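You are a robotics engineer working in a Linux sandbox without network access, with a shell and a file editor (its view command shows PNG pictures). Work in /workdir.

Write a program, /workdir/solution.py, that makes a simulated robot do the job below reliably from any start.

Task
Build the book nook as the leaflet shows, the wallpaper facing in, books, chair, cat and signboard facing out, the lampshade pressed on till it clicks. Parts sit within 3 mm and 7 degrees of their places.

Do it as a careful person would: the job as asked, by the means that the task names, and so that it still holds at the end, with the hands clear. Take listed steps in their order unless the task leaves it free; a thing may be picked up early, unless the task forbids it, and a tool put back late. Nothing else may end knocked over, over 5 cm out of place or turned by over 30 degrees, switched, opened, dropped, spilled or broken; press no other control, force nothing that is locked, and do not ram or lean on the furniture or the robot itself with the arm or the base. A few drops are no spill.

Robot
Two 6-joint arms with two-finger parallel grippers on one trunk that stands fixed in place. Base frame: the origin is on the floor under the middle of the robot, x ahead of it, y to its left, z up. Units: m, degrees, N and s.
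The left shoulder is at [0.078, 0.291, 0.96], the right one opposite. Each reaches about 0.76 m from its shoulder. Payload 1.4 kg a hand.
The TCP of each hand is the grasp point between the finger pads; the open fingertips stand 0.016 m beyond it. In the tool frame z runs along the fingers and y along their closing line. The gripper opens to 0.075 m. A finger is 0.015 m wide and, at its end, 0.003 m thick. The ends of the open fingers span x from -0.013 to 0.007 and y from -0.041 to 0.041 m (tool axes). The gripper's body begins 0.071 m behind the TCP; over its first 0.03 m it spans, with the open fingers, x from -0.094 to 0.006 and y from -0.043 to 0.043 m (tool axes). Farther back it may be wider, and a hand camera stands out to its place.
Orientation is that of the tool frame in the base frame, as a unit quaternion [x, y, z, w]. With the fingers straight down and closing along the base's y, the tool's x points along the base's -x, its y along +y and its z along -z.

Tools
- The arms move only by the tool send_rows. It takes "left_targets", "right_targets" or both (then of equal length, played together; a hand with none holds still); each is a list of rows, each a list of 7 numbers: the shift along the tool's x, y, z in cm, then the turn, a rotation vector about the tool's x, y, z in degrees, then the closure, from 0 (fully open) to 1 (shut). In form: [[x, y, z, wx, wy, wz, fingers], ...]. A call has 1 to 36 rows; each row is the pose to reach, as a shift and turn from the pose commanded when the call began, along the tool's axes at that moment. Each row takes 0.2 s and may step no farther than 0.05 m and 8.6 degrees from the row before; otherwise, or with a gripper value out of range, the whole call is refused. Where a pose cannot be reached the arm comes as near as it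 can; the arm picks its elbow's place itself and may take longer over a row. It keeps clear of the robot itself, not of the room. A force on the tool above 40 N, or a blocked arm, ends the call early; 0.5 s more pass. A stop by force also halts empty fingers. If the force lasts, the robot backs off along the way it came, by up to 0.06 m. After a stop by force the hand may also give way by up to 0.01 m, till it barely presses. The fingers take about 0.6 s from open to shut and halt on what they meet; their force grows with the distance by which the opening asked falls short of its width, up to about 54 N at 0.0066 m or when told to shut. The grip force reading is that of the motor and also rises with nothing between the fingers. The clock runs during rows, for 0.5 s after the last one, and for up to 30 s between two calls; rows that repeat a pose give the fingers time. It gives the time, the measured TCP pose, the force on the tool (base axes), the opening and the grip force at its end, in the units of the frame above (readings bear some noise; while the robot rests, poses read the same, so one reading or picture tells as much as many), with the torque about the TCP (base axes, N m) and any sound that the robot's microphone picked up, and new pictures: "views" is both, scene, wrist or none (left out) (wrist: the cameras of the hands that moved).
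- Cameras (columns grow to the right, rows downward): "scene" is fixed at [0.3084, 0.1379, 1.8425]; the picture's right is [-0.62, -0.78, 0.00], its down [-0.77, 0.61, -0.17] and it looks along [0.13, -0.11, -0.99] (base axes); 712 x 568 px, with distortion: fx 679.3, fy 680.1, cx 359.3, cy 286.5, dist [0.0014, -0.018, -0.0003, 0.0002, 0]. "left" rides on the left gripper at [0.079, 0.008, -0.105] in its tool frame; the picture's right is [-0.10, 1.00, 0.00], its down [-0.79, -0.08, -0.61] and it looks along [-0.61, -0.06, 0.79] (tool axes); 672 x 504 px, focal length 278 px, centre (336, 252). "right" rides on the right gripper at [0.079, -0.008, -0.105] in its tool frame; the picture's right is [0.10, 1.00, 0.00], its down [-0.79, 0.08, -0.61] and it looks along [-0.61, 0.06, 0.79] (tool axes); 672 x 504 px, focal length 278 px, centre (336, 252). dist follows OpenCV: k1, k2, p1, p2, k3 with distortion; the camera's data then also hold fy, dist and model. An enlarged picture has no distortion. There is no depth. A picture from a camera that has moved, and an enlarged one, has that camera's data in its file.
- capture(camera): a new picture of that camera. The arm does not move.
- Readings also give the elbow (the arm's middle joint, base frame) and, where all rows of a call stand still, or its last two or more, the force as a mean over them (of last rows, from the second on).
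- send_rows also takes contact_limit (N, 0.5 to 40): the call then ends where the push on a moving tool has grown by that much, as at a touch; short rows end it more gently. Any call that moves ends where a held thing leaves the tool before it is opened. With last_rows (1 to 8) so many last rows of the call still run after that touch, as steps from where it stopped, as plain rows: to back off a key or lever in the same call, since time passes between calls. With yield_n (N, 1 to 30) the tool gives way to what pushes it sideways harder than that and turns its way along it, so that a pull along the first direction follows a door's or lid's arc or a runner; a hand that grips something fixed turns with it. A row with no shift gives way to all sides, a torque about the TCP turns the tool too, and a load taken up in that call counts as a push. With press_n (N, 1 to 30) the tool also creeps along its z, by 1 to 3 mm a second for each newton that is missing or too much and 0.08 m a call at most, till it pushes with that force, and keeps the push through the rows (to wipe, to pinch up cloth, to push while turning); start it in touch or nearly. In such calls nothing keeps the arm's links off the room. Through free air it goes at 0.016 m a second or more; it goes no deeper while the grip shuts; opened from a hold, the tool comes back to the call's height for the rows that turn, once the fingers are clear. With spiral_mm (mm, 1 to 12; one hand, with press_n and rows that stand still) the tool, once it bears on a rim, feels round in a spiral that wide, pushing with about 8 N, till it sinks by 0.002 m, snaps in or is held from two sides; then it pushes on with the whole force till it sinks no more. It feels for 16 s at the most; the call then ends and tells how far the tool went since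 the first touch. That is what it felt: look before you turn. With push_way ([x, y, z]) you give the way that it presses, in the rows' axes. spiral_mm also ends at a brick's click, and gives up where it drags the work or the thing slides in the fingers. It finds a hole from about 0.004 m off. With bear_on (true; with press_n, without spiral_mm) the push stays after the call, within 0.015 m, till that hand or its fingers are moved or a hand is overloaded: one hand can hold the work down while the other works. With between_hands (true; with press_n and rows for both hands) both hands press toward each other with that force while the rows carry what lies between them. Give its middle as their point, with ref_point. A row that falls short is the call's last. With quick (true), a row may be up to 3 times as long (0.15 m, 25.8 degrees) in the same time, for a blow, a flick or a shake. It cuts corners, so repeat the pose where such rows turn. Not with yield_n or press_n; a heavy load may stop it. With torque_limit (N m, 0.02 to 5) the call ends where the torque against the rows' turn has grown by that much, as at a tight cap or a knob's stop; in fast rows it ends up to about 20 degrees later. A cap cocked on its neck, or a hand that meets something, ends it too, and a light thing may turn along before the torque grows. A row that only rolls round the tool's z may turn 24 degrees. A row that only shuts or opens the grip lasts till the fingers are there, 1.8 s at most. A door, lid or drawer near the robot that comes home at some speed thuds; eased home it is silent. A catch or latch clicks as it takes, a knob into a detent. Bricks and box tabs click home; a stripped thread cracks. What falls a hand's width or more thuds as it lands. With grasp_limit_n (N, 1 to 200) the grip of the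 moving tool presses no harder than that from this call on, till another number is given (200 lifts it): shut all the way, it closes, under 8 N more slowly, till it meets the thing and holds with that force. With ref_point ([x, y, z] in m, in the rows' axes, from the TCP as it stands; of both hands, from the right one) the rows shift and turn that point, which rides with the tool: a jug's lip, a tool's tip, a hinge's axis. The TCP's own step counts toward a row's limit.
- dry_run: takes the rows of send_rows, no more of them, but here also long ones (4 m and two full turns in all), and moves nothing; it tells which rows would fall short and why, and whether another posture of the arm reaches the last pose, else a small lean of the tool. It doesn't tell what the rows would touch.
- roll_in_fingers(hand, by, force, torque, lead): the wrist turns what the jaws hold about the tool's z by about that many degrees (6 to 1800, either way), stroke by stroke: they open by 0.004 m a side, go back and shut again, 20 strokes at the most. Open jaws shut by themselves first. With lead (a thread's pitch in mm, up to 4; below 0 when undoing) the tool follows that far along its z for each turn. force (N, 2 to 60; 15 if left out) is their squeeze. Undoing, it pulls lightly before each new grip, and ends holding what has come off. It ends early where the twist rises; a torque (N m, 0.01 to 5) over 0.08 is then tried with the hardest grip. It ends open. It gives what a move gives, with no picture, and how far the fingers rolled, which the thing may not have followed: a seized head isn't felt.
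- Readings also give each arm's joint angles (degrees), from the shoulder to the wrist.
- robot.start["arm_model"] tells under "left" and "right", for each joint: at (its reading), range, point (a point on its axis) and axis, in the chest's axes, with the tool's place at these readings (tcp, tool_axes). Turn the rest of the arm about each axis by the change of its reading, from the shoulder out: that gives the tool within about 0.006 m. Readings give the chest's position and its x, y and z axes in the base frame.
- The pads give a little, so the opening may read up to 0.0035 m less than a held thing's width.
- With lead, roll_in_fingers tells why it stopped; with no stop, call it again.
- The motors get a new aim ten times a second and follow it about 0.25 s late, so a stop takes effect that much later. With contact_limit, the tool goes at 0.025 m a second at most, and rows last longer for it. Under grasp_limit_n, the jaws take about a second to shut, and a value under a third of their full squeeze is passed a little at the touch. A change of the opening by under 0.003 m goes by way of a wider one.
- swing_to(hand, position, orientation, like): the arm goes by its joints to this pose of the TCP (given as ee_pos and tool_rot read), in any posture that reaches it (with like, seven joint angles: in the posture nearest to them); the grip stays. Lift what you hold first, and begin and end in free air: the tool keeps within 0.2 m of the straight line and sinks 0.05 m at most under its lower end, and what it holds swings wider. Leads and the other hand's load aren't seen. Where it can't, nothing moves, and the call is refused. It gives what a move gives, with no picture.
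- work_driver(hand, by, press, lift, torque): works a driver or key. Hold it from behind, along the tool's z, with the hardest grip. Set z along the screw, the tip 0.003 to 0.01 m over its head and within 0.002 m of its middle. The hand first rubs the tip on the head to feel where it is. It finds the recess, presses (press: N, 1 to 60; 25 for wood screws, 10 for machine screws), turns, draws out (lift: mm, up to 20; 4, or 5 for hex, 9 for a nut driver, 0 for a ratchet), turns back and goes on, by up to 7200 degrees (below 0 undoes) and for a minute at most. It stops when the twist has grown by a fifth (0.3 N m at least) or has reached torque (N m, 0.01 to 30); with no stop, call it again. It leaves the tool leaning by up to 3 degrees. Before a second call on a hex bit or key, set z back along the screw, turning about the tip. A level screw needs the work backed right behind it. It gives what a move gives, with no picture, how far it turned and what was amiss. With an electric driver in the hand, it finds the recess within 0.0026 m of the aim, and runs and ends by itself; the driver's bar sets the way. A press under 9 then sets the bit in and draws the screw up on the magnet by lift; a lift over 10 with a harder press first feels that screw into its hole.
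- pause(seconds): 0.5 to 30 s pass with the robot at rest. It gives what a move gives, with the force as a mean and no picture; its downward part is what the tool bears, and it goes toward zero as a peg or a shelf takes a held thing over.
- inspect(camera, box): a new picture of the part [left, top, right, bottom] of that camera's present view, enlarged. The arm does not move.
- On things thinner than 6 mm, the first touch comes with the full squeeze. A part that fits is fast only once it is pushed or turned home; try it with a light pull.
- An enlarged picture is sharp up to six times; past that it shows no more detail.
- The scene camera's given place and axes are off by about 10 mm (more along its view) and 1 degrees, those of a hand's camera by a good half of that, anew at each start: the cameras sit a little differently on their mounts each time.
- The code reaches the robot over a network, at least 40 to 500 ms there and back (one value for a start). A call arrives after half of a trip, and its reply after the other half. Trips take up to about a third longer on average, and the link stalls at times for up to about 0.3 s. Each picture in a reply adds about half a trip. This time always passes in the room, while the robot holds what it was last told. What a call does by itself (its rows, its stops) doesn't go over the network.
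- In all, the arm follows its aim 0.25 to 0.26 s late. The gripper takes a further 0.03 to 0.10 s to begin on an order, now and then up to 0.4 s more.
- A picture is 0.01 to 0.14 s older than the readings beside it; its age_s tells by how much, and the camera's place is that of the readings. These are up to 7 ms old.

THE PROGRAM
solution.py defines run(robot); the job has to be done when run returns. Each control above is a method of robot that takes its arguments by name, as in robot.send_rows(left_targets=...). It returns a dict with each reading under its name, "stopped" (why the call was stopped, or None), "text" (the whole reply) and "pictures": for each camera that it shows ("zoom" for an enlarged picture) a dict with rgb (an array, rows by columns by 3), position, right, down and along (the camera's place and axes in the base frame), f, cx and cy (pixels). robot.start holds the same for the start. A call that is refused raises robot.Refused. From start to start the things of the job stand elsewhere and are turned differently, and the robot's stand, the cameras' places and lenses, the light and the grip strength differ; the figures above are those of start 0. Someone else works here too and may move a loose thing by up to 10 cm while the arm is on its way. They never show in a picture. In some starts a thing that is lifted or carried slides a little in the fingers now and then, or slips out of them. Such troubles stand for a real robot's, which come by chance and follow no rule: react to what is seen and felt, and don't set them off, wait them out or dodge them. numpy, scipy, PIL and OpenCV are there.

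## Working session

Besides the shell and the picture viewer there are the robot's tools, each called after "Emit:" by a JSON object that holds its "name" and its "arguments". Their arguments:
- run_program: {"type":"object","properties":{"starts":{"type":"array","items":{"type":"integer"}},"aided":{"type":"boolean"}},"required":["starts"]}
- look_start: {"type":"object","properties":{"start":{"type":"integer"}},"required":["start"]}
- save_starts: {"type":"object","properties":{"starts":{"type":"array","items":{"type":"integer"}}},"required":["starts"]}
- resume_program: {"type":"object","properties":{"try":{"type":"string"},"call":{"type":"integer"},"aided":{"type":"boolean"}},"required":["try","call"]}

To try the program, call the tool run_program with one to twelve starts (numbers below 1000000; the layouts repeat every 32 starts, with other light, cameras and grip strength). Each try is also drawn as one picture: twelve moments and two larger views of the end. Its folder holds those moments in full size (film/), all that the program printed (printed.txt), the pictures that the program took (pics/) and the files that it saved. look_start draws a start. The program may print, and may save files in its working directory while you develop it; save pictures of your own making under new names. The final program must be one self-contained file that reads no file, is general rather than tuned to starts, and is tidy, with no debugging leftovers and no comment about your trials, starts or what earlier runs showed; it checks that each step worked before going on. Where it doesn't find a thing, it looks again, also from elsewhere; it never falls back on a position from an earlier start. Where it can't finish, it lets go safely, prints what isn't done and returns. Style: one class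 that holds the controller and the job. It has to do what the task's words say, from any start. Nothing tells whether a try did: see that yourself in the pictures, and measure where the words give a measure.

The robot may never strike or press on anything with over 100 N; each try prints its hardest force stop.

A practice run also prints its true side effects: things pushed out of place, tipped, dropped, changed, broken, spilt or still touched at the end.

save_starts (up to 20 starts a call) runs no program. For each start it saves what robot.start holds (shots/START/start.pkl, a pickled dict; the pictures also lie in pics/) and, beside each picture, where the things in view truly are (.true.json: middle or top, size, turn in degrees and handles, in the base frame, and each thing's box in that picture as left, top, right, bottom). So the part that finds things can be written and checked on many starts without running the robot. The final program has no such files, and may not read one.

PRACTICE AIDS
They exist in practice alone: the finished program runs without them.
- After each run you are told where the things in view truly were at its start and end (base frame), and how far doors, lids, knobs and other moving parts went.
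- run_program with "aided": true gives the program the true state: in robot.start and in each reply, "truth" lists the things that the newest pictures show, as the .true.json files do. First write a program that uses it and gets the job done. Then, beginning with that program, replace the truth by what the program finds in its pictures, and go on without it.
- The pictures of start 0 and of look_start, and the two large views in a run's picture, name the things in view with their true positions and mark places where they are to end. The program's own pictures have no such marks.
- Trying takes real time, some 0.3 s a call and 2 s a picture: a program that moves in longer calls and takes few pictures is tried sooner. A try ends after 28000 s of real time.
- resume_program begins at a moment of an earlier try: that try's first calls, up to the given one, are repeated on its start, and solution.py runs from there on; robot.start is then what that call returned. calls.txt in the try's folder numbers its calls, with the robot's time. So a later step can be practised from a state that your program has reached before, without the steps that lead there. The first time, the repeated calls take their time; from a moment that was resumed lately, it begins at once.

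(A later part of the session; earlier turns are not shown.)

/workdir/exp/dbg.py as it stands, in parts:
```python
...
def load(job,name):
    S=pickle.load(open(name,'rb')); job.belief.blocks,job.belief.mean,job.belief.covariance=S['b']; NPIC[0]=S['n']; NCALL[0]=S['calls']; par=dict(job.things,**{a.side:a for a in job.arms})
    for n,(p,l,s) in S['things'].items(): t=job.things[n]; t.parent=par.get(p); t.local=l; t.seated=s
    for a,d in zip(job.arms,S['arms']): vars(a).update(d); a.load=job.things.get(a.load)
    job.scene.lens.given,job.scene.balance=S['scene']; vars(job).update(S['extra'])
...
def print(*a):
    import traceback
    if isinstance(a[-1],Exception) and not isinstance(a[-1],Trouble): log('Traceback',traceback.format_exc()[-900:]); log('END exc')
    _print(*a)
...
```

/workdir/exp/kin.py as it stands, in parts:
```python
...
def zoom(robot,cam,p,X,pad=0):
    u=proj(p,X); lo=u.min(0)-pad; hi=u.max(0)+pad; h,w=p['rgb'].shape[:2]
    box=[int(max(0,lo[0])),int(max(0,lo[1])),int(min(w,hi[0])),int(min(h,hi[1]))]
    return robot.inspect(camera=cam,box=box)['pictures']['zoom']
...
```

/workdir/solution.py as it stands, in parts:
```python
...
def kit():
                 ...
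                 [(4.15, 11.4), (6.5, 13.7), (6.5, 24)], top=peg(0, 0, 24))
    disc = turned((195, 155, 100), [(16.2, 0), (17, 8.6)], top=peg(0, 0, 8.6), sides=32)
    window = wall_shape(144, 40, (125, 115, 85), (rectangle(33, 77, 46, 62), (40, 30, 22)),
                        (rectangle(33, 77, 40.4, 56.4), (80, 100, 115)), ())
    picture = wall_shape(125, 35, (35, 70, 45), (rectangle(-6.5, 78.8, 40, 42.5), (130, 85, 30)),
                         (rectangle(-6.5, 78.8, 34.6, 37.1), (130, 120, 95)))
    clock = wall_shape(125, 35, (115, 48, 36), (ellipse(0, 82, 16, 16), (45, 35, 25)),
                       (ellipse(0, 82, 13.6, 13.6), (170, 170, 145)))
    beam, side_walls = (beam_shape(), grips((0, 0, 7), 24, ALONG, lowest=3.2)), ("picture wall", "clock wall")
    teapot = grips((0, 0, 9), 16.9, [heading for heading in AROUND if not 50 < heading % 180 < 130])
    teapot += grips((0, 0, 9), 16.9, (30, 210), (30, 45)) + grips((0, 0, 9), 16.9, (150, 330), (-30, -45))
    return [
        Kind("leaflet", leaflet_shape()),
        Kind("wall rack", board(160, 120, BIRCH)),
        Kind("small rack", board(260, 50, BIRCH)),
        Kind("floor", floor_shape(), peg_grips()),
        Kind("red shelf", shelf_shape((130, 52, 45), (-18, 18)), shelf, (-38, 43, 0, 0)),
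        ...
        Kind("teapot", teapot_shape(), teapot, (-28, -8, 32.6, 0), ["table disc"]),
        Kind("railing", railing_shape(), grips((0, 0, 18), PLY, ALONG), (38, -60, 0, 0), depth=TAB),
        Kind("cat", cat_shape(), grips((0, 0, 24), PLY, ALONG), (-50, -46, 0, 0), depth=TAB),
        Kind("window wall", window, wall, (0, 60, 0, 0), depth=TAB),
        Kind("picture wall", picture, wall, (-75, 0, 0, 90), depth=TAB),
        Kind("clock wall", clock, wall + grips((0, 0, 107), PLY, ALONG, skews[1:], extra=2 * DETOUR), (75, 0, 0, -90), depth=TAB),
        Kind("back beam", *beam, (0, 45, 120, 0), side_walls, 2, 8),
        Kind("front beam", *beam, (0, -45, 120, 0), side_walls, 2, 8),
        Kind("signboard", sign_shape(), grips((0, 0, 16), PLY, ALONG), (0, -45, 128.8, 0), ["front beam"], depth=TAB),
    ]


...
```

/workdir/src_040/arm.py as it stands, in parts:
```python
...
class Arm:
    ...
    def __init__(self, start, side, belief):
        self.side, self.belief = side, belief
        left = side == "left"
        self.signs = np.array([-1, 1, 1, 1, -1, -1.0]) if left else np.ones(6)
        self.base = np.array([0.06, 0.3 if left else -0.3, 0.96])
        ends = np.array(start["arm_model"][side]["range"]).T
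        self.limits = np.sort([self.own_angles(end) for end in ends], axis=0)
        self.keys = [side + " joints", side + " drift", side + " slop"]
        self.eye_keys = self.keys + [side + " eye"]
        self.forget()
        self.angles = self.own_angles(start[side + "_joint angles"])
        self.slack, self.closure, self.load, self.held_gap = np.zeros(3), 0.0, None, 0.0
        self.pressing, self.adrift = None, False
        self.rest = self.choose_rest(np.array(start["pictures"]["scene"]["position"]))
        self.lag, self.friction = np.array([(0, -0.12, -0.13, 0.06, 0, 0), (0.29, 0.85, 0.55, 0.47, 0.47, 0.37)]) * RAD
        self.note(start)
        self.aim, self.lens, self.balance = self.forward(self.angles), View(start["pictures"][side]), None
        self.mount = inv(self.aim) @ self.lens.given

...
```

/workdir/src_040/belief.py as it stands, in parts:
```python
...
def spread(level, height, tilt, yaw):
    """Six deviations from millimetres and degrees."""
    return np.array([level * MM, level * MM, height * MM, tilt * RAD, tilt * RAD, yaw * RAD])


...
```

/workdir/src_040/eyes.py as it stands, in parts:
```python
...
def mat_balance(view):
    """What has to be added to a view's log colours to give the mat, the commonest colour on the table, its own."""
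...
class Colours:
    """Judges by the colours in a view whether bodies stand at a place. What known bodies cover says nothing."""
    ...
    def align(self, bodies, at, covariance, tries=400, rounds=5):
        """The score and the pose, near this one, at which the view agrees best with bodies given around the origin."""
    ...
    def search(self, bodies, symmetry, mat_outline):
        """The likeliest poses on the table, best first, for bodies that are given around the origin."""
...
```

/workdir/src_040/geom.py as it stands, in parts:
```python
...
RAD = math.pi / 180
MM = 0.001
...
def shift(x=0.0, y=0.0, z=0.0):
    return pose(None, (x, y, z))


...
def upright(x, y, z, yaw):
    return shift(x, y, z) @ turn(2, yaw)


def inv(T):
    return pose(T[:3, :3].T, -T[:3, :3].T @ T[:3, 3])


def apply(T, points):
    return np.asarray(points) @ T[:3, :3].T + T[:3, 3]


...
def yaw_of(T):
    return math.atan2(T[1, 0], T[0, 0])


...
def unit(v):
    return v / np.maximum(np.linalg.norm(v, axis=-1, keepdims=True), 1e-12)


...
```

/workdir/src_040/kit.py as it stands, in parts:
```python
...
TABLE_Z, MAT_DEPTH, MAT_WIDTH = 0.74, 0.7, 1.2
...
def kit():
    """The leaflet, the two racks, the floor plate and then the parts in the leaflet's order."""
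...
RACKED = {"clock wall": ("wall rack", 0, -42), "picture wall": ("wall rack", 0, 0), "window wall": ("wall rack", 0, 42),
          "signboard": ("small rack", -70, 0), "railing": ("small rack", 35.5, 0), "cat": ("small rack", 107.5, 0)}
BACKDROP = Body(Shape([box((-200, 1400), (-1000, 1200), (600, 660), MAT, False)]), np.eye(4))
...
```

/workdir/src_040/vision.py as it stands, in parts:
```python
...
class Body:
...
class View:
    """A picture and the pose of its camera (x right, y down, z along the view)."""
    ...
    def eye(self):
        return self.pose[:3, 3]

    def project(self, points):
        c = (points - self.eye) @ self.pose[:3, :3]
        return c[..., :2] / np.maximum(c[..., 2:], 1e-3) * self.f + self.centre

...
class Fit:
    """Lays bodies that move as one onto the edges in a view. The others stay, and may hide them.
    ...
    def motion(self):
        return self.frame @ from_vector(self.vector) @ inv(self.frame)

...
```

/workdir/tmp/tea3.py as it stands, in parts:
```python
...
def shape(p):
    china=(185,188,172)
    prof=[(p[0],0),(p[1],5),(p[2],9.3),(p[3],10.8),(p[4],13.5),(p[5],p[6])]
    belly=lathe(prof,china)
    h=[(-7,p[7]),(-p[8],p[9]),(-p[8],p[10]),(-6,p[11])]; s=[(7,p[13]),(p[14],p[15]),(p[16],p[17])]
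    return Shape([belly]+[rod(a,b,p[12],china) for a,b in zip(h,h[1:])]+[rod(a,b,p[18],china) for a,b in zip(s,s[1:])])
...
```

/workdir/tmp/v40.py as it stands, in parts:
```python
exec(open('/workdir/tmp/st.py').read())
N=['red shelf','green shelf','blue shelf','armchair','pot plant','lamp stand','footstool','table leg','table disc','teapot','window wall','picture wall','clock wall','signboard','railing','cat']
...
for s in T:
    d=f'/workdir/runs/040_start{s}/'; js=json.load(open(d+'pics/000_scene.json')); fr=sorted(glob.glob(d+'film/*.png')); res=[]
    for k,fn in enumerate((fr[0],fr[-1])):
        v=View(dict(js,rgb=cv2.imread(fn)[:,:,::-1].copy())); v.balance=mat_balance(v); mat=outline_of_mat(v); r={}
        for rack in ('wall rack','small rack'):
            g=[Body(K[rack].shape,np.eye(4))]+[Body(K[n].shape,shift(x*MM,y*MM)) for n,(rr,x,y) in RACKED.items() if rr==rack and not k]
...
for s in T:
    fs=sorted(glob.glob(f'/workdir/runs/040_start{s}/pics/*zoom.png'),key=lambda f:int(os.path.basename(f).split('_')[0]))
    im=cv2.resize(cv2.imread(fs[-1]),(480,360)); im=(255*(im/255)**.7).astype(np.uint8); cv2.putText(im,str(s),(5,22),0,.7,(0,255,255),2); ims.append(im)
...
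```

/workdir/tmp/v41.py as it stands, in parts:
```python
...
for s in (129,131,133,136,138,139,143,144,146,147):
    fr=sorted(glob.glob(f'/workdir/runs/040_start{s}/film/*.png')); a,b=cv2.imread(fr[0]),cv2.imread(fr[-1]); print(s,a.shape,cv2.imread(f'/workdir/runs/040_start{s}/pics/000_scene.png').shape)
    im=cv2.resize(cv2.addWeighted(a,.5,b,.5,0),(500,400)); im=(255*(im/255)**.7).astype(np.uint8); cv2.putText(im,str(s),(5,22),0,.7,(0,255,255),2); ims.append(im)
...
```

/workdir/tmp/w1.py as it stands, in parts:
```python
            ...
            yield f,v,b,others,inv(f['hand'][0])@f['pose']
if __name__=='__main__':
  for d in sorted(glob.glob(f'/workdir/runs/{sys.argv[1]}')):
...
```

View /workdir/tmp/a.png

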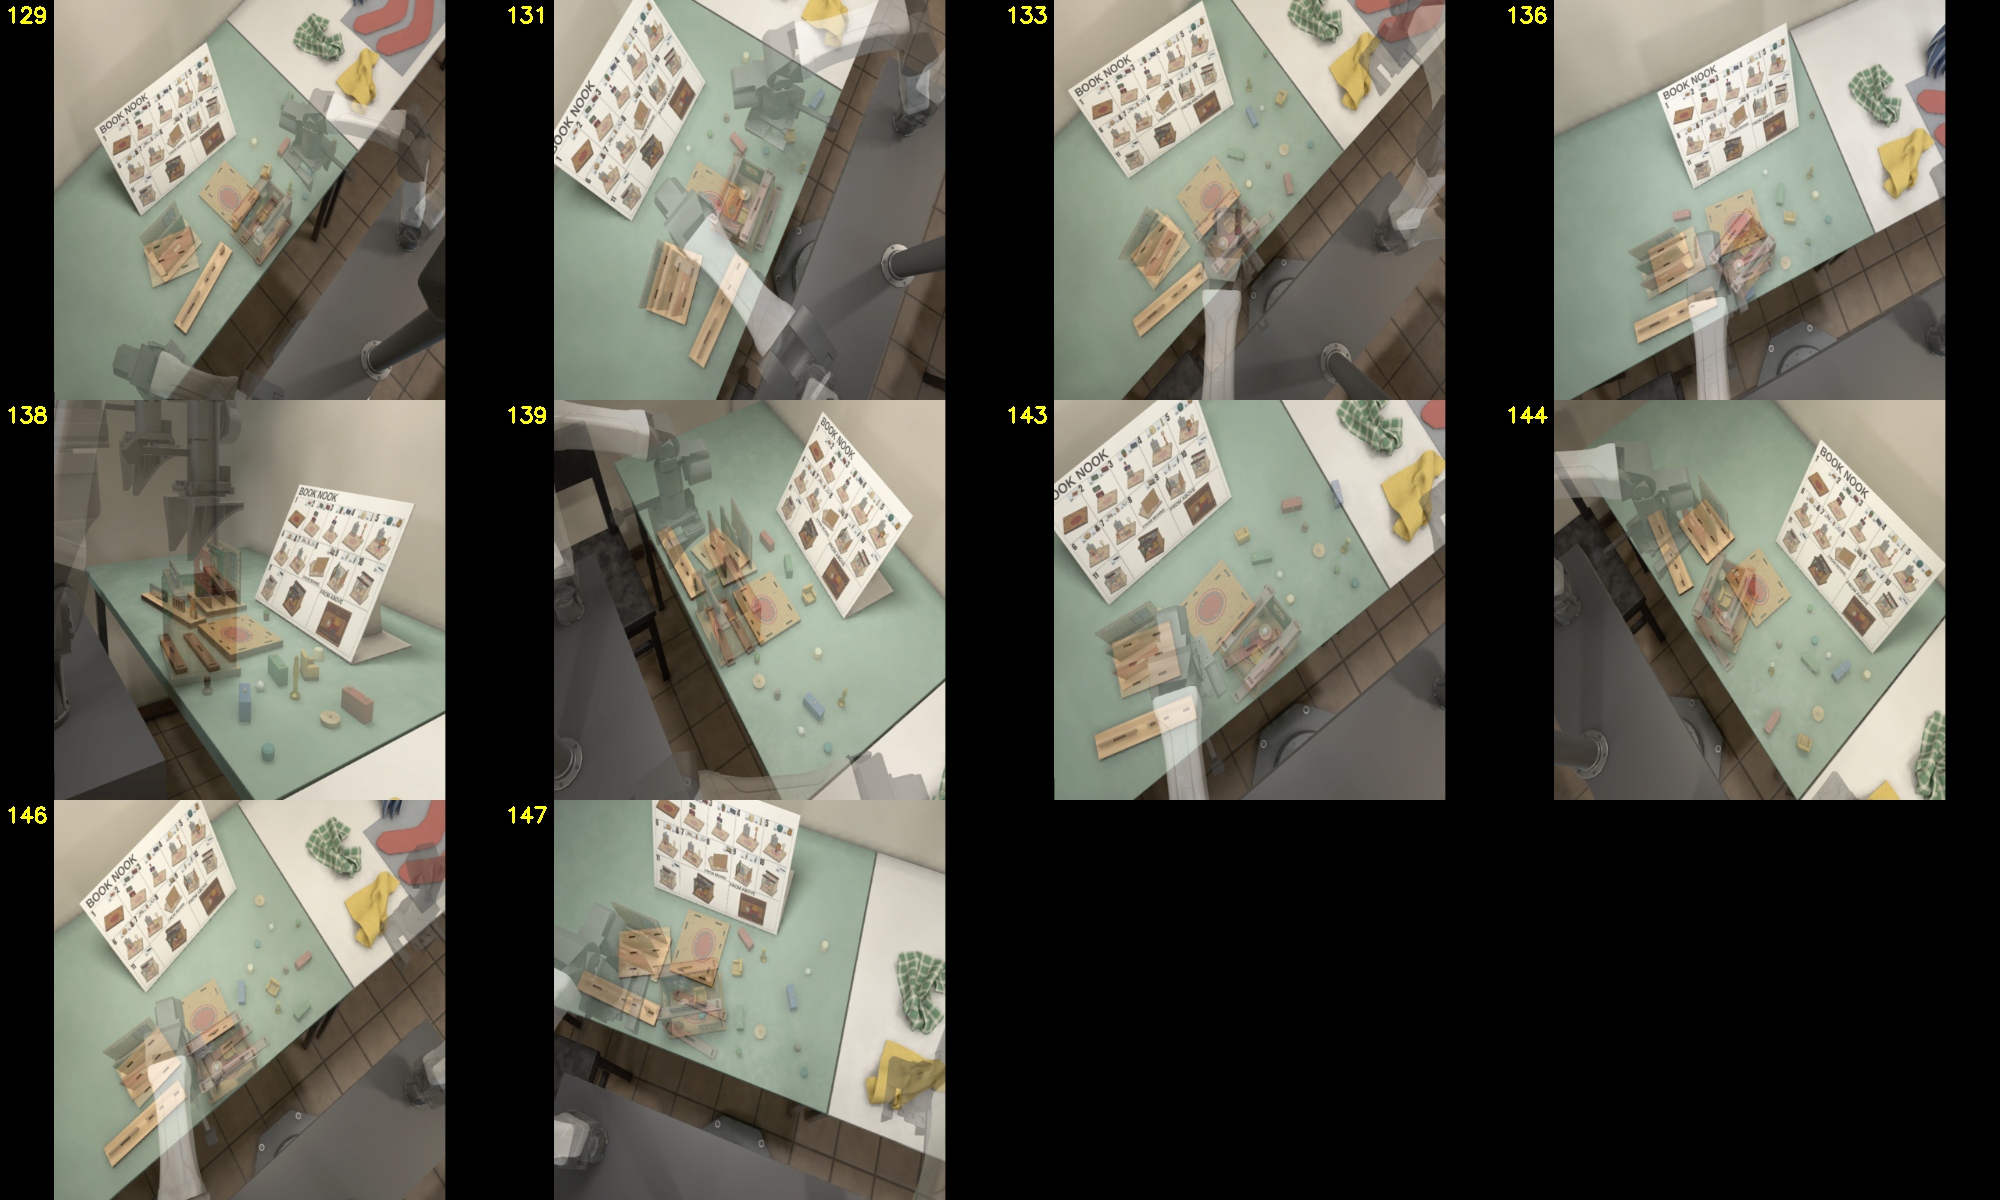

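```bash
cd /workdir; cat > tmp/v42.py <<'E'
exec(open('/workdir/tmp/st.py').read())
K={k.name:k for k in kit()}
W={129:(617,218,-92),131:(477,314,-78),133:(521,247,-73),136:(537,370,-88),138:(563,238,-94),139:(540,305,-95),143:(549,288,-96),144:(509,272,-89),146:(559,296,-92),147:(502,391,-92)}
ims=[]
for s,w in W.items():
    d=f'/workdir/runs/040_start{s}/'; js=json.load(open(d+'pics/000_scene.json')); fr=sorted(glob.glob(d+'film/*.png')); res=[]
    for k,fn in enumerate((fr[1],fr[-1])):
        best=None
        for fn in ([fr[0],fr[1],fr[2],fr[3]] if not k else [fn]):
            rgb=cv2.resize(cv2.imread(fn)[:,69:570,::-1].copy(),(712,568),interpolation=cv2.INTER_CUBIC)
            v=View(dict(js,rgb=rgb)); v.balance=mat_balance(v)
            g=[Body(K['wall rack'].shape,np.eye(4))]+[Body(K[n].shape,shift(x*MM,y*MM)) for n,(rr,x,y) in RACKED.items() if rr=='wall rack' and not k]
            at=upright(w[0]*MM,w[1]*MM,TABLE_Z-K['wall rack'].shape.low[2],w[2]*RAD)
            sc,at=Colours(v,[]).align(g,at,np.diag(spread(25,.01,.01,20 if k else 1)**2),1600,9)
            bodies=[Body(b.shape,at@b.pose) for b in g]
            f=Fit(v,bodies,np.diag(spread(6,.01,.01,4)**2),[BACKDROP]).search(12)
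            if best is None or sc>best[0]: best=(sc,f.motion@at,f.support,v,g)
        res.append(best)
    a,b=res; print(s,f"{1e3*math.dist(a[1][:2,3],b[1][:2,3]):.0f} mm {(yaw_of(inv(a[1])@b[1])/RAD+90)%180-90:.0f} deg; scores {a[0]:.2f} {b[0]:.2f} support {a[2]:.2f} {b[2]:.2f}")
    v=b[3]; im=v.rgb[:,:,::-1].astype(np.uint8).copy(); sh=K['wall rack'].shape
    top=np.array([(x,y,sh.high[2]) for x,y in ((sh.low[0],sh.low[1]),(sh.high[0],sh.low[1]),(sh.high[0],sh.high[1]),(sh.low[0],sh.high[1]))])
    im=cv2.resize(im,None,fx=2,fy=2)
    for r,c in ((a,(255,255,0)),(b,(255,0,255))): cv2.polylines(im,[np.int32(2*v.project(apply(r[1],top))+.5)],True,c)
    cx,cy=np.int32(np.clip(2*v.project(b[1][:3,3]),170,[1424-170,1136-170])); im=im[cy-170:cy+170,cx-170:cx+170].copy(); cv2.putText(im,str(s),(5,22),0,.7,(0,255,255),2); ims.append(im)
cv2.imwrite('/workdir/tmp/a.png',np.vstack([np.hstack(ims[i:i+5]) for i in (0,5)]))
E
timeout 280 python3 tmp/v42.py
```

```text
129 27 mm -24 deg; scores 0.61 0.80 support 0.87 1.00
131 0 mm 0 deg; scores 0.63 0.81 support 0.86 0.99
133 18 mm -15 deg; scores 0.58 0.78 support 0.86 1.00
136 36 mm -0 deg; scores 0.49 0.76 support 0.84 1.00
138 53 mm -18 deg; scores 0.44 0.15 support 0.82 0.14
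139 35 mm 17 deg; scores 0.51 0.44 support 0.83 0.67
143 27 mm -9 deg; scores 0.59 0.82 support 0.82 0.89
144 1 mm -0 deg; scores 0.62 0.63 support 0.85 0.93
146 17 mm 9 deg; scores 0.58 0.73 support 0.89 1.00
147 14 mm 25 deg; scores 0.54 0.66 support 0.86 0.85
```

View /workdir/tmp/a.png

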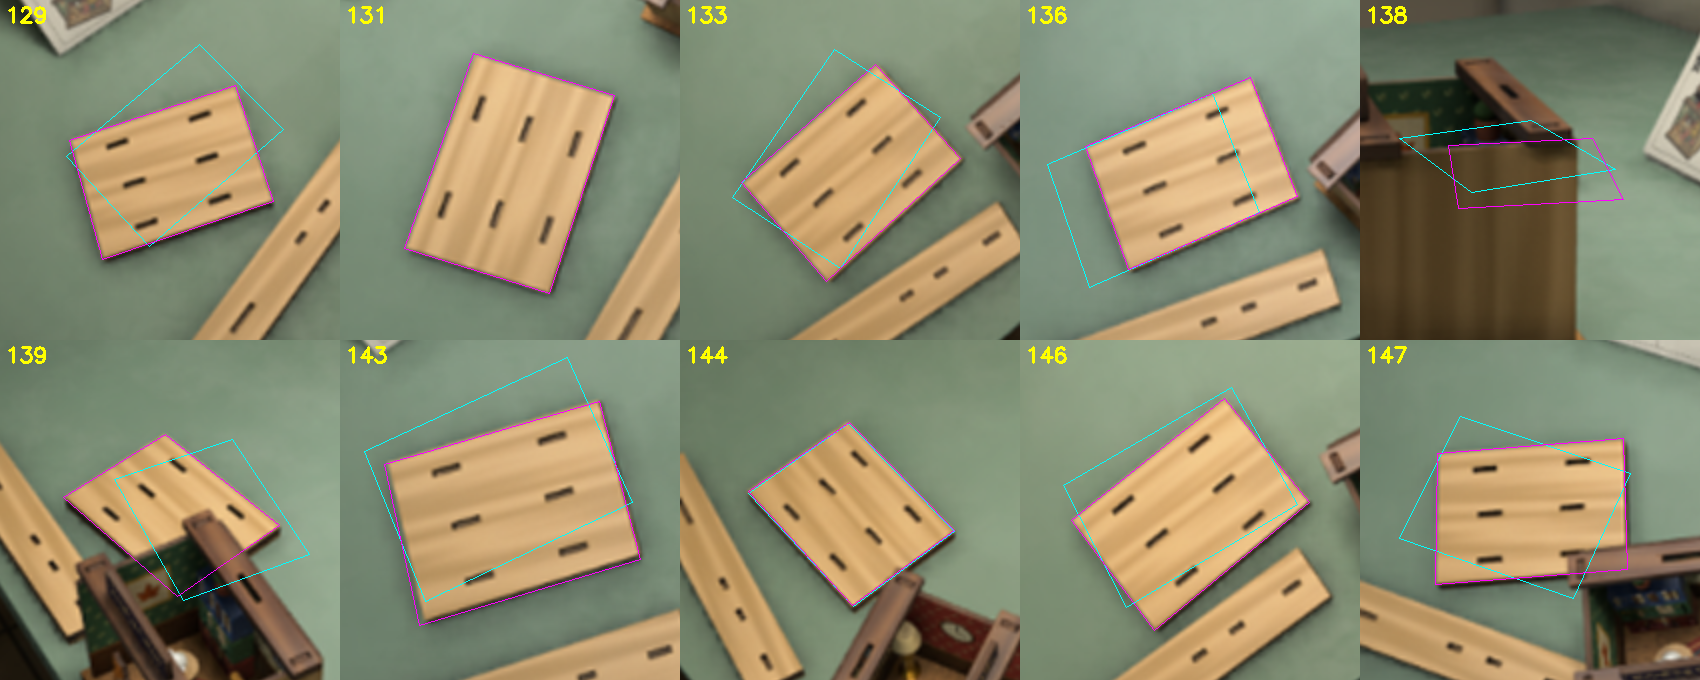

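```bash
cd /workdir; cat > tmp/v43.py <<'E'
exec(open('/workdir/tmp/st.py').read())
K={k.name:k for k in kit()}
def pics(s):
    d=f'/workdir/runs/040_start{s}/pics/'
    return [(f,json.load(open(f[:-3]+'json'))) for f in sorted(glob.glob(d+'*zoom.png'),key=lambda f:int(os.path.basename(f).split('_')[0]))]
def tile(f,t,w=400):
    im=cv2.resize(cv2.imread(f),(w,w*3//4)); im=(255*(im/255)**.7).astype(np.uint8); cv2.putText(im,t,(5,22),0,.6,(0,255,255),2); return im
def sheet(ims,n,path):
    ims=ims+[np.zeros_like(ims[0])]*(-len(ims)%n); cv2.imwrite(path,np.vstack([np.hstack(ims[i:i+n]) for i in range(0,len(ims),n)]))
if __name__=='__main__':
    ims=[]
    for s in (129,131,136,138,139):
        P=pics(s); sc=json.load(open(f'/workdir/runs/040_start{s}/pics/000_scene.json'))['position']
        scene=[math.dist(j['position'],sc)<.01 for f,j in P]
        st=[i for i in range(1,len(P)) if scene[i] and not scene[i-1]]
        print(s,[(i,os.path.basename(P[i][0])[:3]) for i in st],len(P))
        for i in st[1:]: ims.append(tile(P[i-1][0],f'{s} {os.path.basename(P[i-1][0])[:3]}'))
    sheet(ims,5,'/workdir/tmp/a.png')
    F={129:(441,-33,-87),131:(382,69,92),133:(384,46,-90),136:(456,129,-67),138:(382,-30,-102),139:(430,122,-92),143:(385,21,101),144:(416,46,25),146:(423,94,-95),147:(421,182,-66)}
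    ims=[]
    for s,f in F.items():
        P=pics(s); S=upright(f[0]*MM,f[1]*MM,0.755,f[2]*RAD)@K['cat'].seat; c=apply(S,(0,0,.02)); opts=[]
        for i,(fn,j) in enumerate(P):
            if i>len(P)*.62:
                e=np.array(j['position'])-c; x,y,z=(np.array(j[k])@-e for k in('right','down','along')); u,v=j['cx']+j['f']*x/z,j['cy']+j['f']*y/z
                if z>0 and 40<u<630 and 40<v<460: opts.append((-(unit(e)@S[:3,1])*min(j['f']/z,3000),fn,u,v,j['f']/z))
        _,fn,u,v,k=max(opts); r=int(max(.055*k,50)); im=cv2.copyMakeBorder(cv2.imread(fn),r,r,r,r,0)[int(v):int(v)+2*r,int(u):int(u)+2*r]
        im=(255*(cv2.resize(im,(320,320))/255)**.6).astype(np.uint8); cv2.putText(im,f'{s} {os.path.basename(fn)[:3]}',(5,22),0,.6,(0,255,255),2); ims.append(im)
    sheet(ims,5,'/workdir/tmp/b.png')
    P=pics(138); sheet([tile(f,os.path.basename(f)[:3],320) for f,j in P[-48:-12]],6,'/workdir/tmp/c.png')
E
timeout 280 python3 tmp/v43.py
```

```text
129 [(30, '064'), (146, '395'), (175, '478'), (178, '487'), (182, '496'), (199, '545'), (213, '584'), (223, '614')] 261
131 [(34, '069'), (43, '096')] 218
136 [(37, '071'), (61, '152')] 264
138 [(36, '071'), (98, '260')] 223
139 [(33, '067'), (78, '217'), (175, '502')] 232
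```

View /workdir/tmp/a.png

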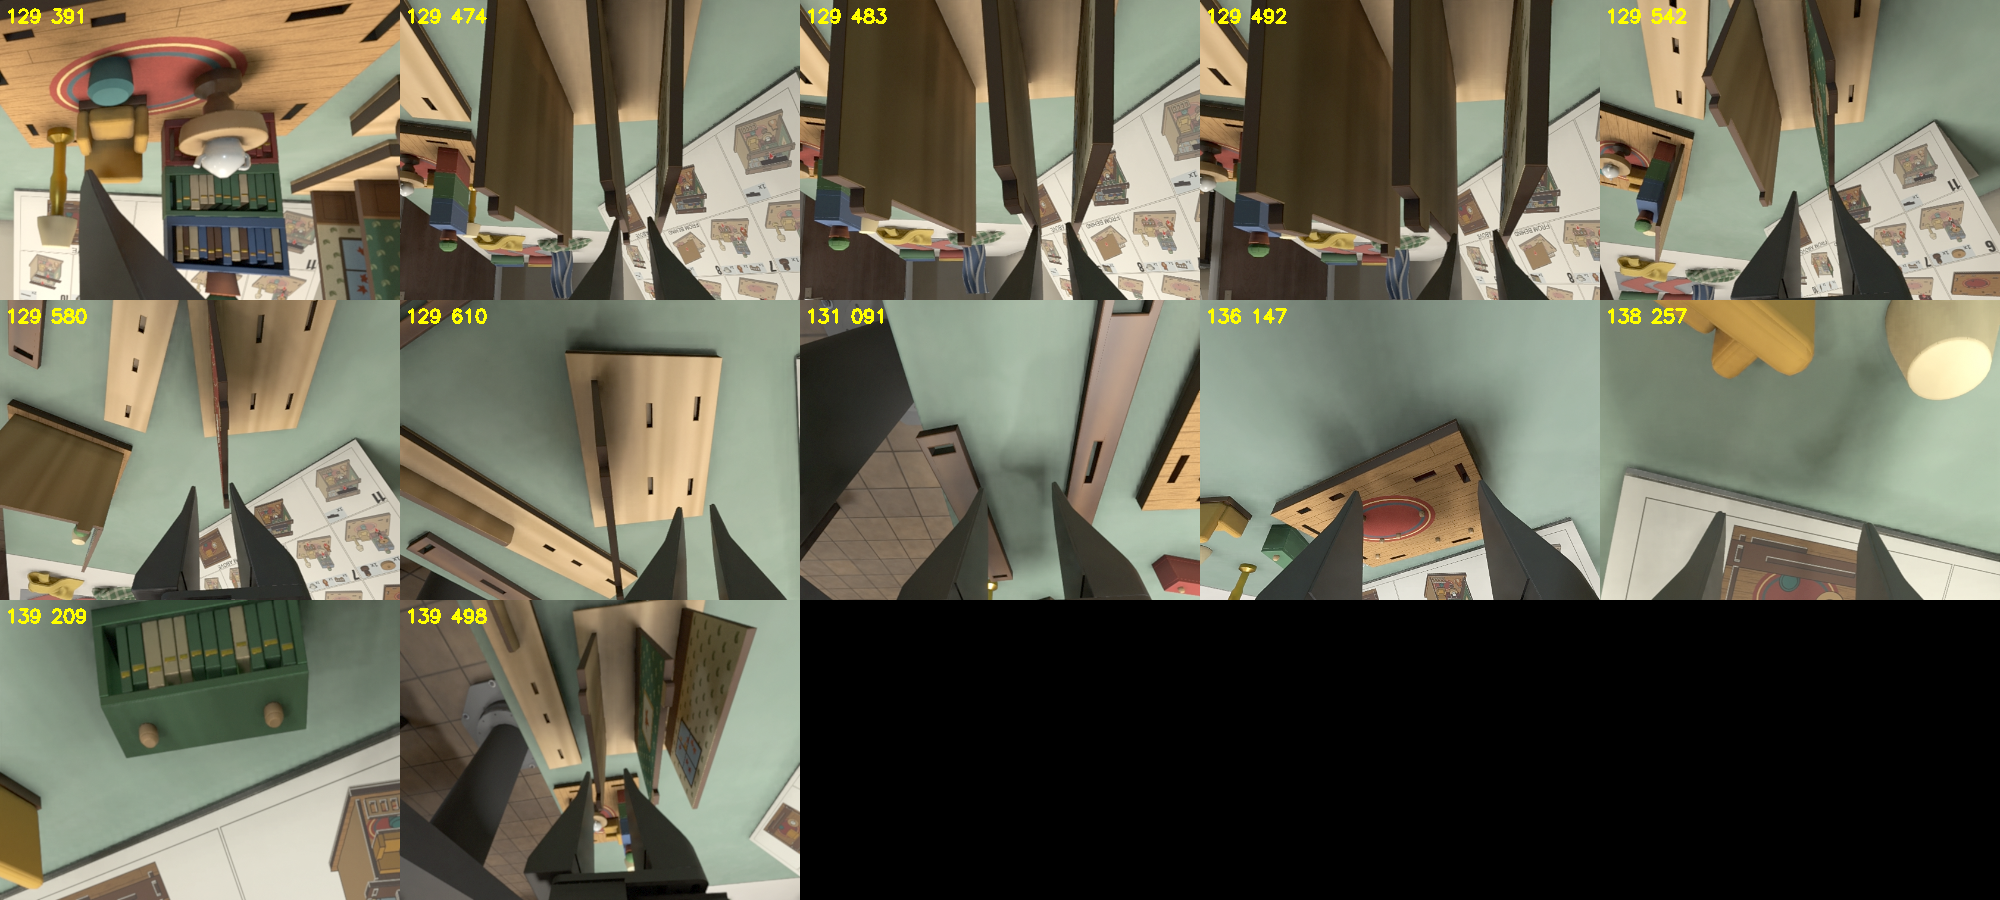

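View /workdir/tmp/b.png

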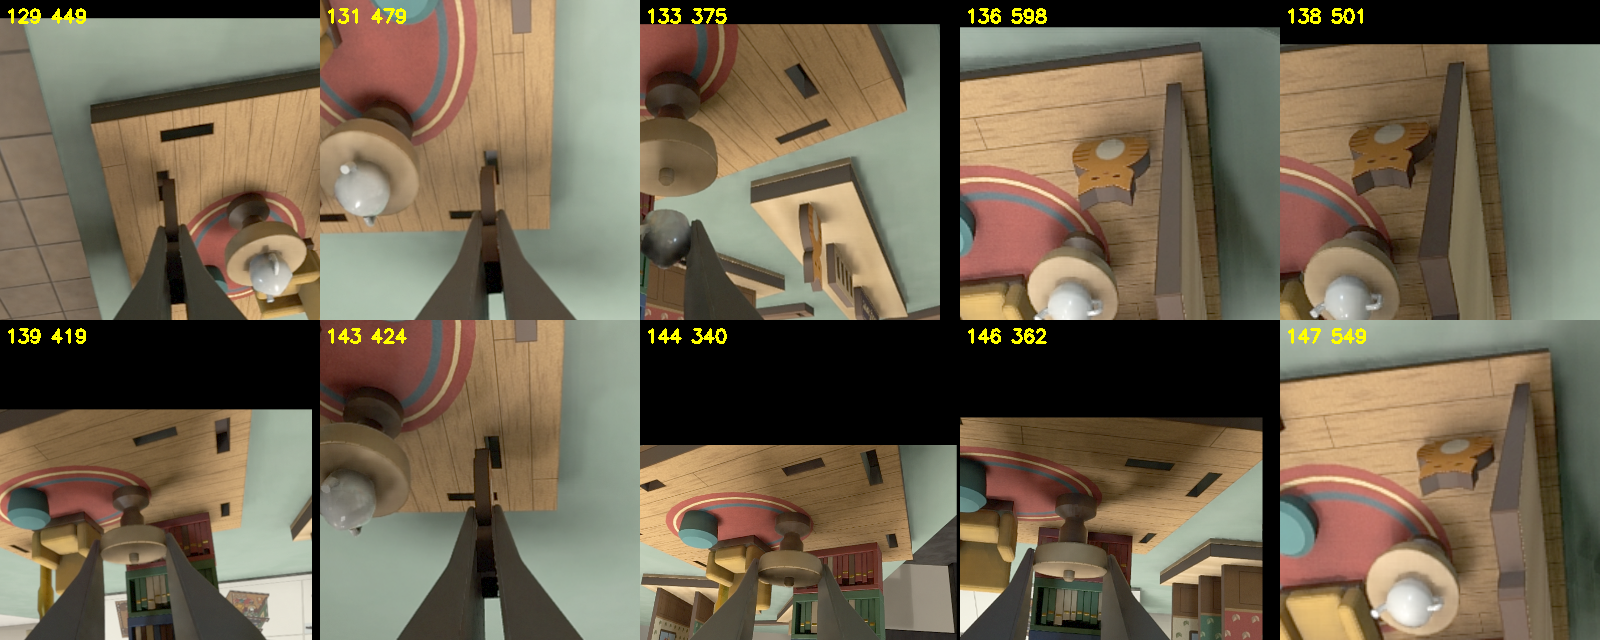

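View /workdir/tmp/c.png

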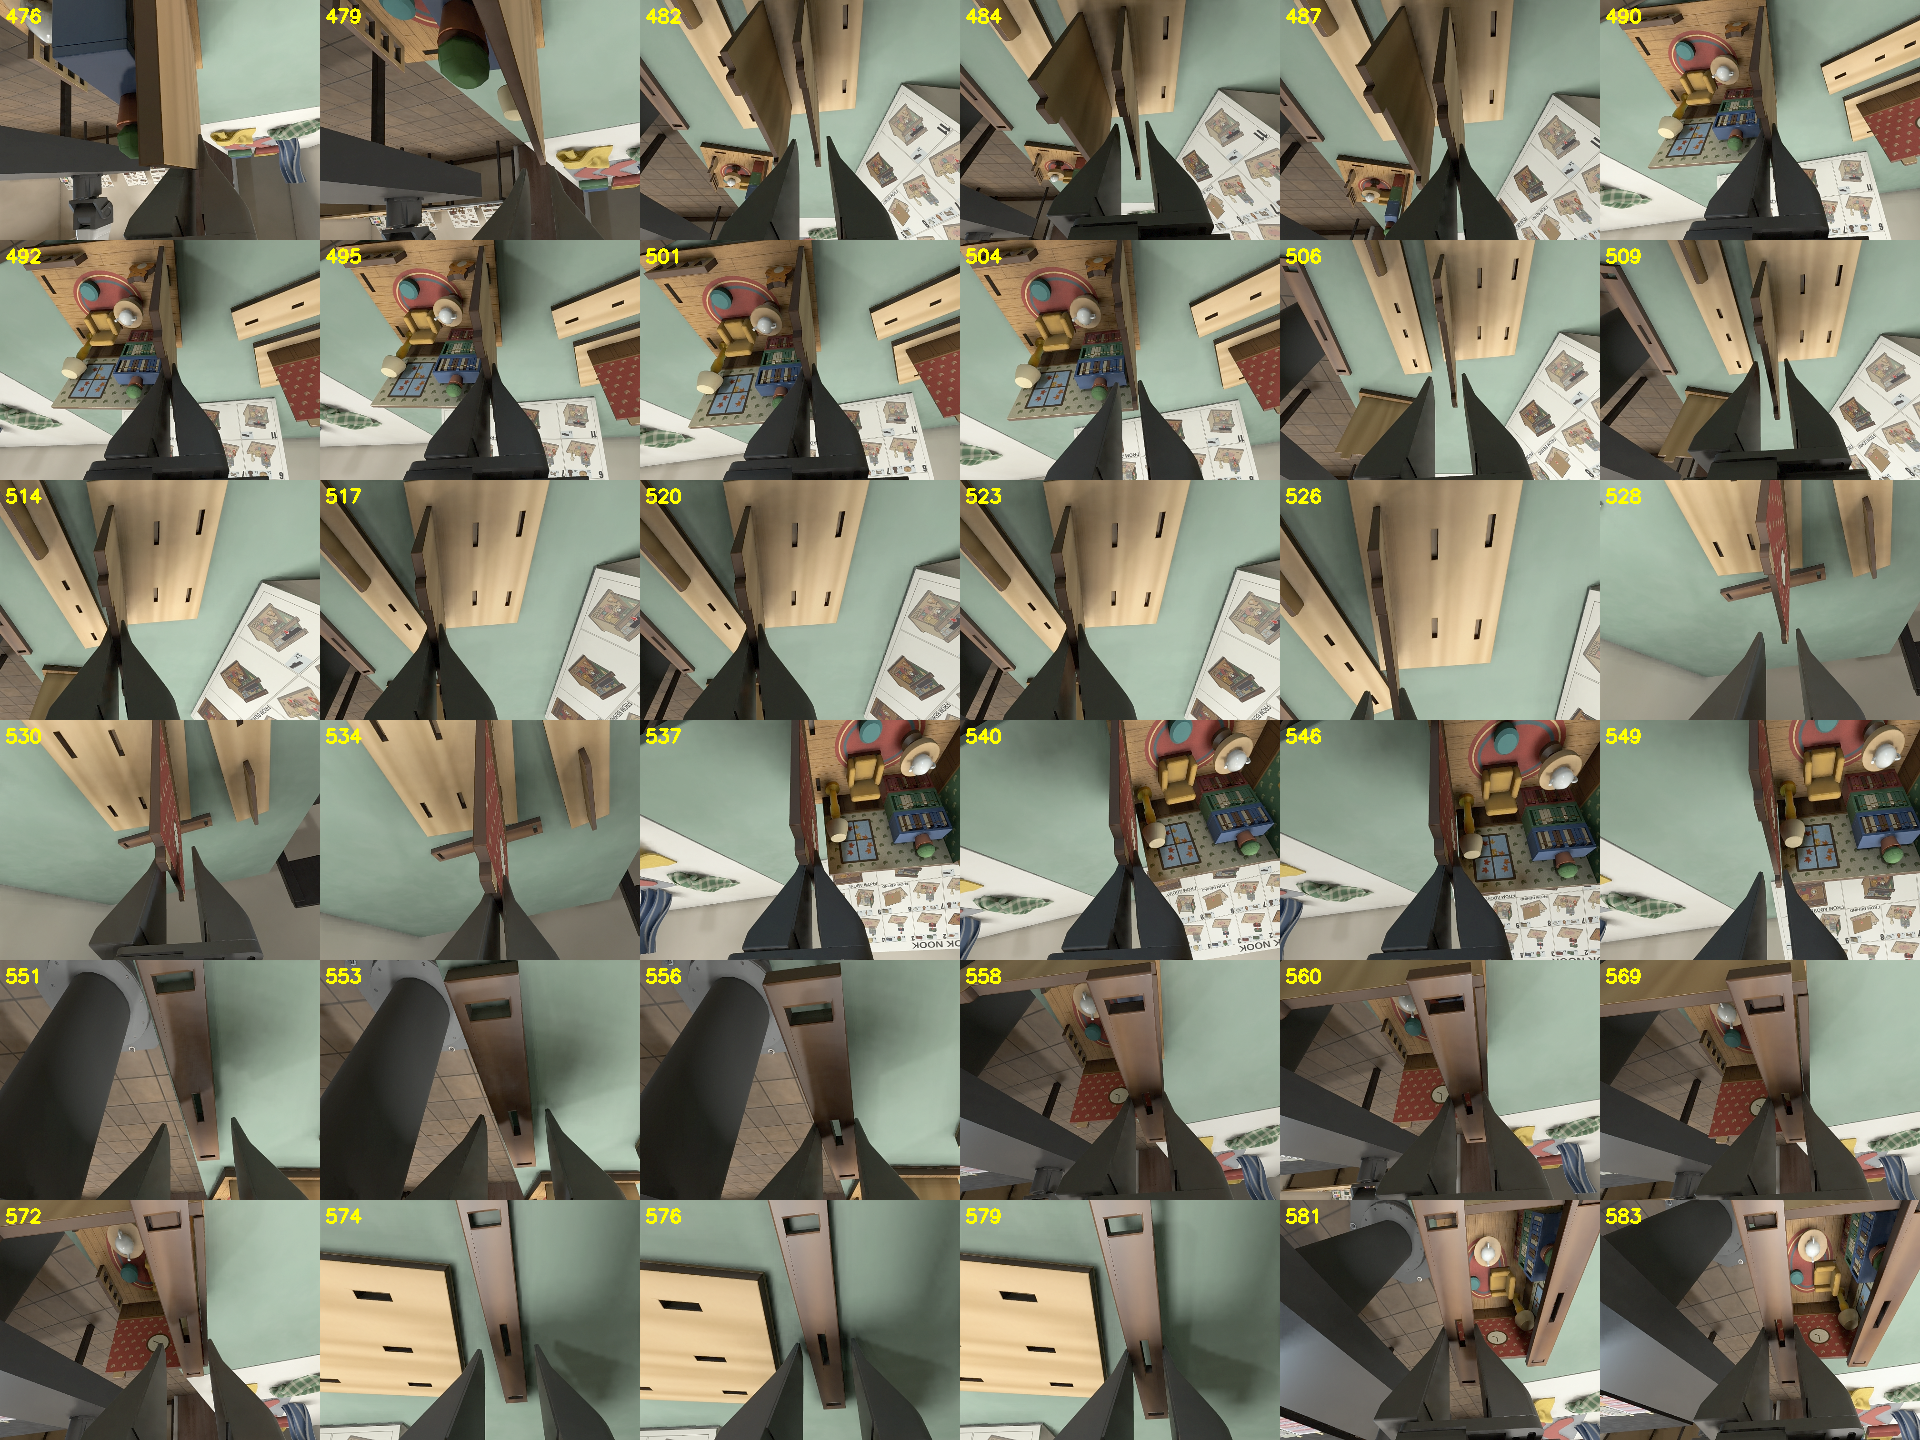

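```bash
cd /workdir; cat > tmp/v44.py <<'E'
exec(open('/workdir/tmp/v43.py').read().split("if __name__")[0])
F={129:(441,-33,-87),131:(382,69,92),133:(384,46,-90),136:(456,129,-67),138:(382,-30,-102),139:(430,122,-92),143:(385,21,101),144:(416,46,25),146:(423,94,-95),147:(421,182,-66)}
ims=[]
for s in (131,133,139,144,146):
    f=F[s]; P=pics(s); S=upright(f[0]*MM,f[1]*MM,0.755,f[2]*RAD)@K['cat'].seat; c=apply(S,(0,0,.02)); opts=[]
    for i,(fn,j) in enumerate(P):
        if len(P)-52<i<len(P)-16:
            e=np.array(j['position'])-c; x,y,z=(np.array(j[k])@-e for k in('right','down','along')); u,v=j['cx']+j['f']*x/z,j['cy']+j['f']*y/z
            if z>0 and 10<u<660 and 10<v<490: opts.append((-(unit(e)@S[:3,1])*min(j['f']/z,3000),fn,u,v,j['f']/z))
    opts.sort(reverse=True)
    for _,fn,u,v,k in (opts[0],opts[min(3,len(opts)-1)],opts[min(7,len(opts)-1)]):
        r=int(max(.06*k,50)); im=cv2.copyMakeBorder(cv2.imread(fn),r,r,r,r,0)[int(v):int(v)+2*r,int(u):int(u)+2*r]
        im=(255*(cv2.resize(im,(300,300))/255)**.6).astype(np.uint8); cv2.putText(im,f'{s} {os.path.basename(fn)[:3]}',(5,22),0,.6,(0,255,255),2); ims.append(im)
sheet([ims[3*i+k] for k in range(3) for i in range(5)],5,'/workdir/tmp/b.png')
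z=lambda n:TABLE_Z-K[n].shape.low[2]
W0=upright(.563,.238,z('wall rack'),-94*RAD)@inv(shift(*np.array(RACKED['picture wall'][1:])*MM))
S0=upright(.437,.216,z('small rack'),-80*RAD)@inv(shift(*np.array(RACKED['railing'][1:])*MM))
for fn,j in pics(138):
    if os.path.basename(fn)[:3] in('506','517','523','526','528'):
        v=View(dict(j,rgb=cv2.imread(fn)[:,:,::-1].copy())); v.balance=mat_balance(v); r={}
        for n,at,w in (('small rack',S0,'signboard'),('wall rack',W0,'clock wall')):
            g=[Body(K[n].shape,np.eye(4)),Body(K[w].shape,shift(*np.array(RACKED[w][1:])*MM))]
            sc,at=Colours(v,[]).align(g,at,np.diag(spread(25,5,3,15)**2),2400,10)
            f=Fit(v,[Body(b.shape,at@b.pose) for b in g],np.diag(spread(5,3,2,3)**2),[BACKDROP]).search(25); r[n]=(f.motion@at,f.support)
        W=S0@inv(r['small rack'][0])@r['wall rack'][0]
        print(os.path.basename(fn),[round(x[1],2) for x in r.values()],'vs small rack',(W[:2,3]-W0[:2,3])*1e3,yaw_of(inv(W0)@W)/RAD,'direct',(r['wall rack'][0][:2,3]-W0[:2,3])*1e3,yaw_of(inv(W0)@r['wall rack'][0])/RAD)
E
timeout 280 python3 tmp/v44.py; cmp solution.py runs/040_start129/solution.py && echo same
```

```text
506_zoom.png [np.float64(0.56), np.float64(0.85)] vs small rack [-29.12  66.88] 14.588725795161098 direct [-21.97  -1.33] 14.574409895542697
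517_zoom.png [np.float64(0.71), np.float64(0.24)] vs small rack [-2.95 17.2 ] -6.446370580329834 direct [-4.77  4.15] -6.741370989259251
523_zoom.png [np.float64(0.62), np.float64(0.22)] vs small rack [-6.  38.1] -6.222745773244877 direct [-4.76  8.42] -6.5236077075567795
526_zoom.png [np.float64(0.58), np.float64(0.91)] vs small rack [-25.82  74.61] -6.741839365386244 direct [-20.   18.3] -6.566785743888211
528_zoom.png [np.float64(0.36), np.float64(0.45)] vs small rack [ 15.24 -63.68] -7.568470876643661 direct [ 2.47 48.43] -7.634147395975137
same
```

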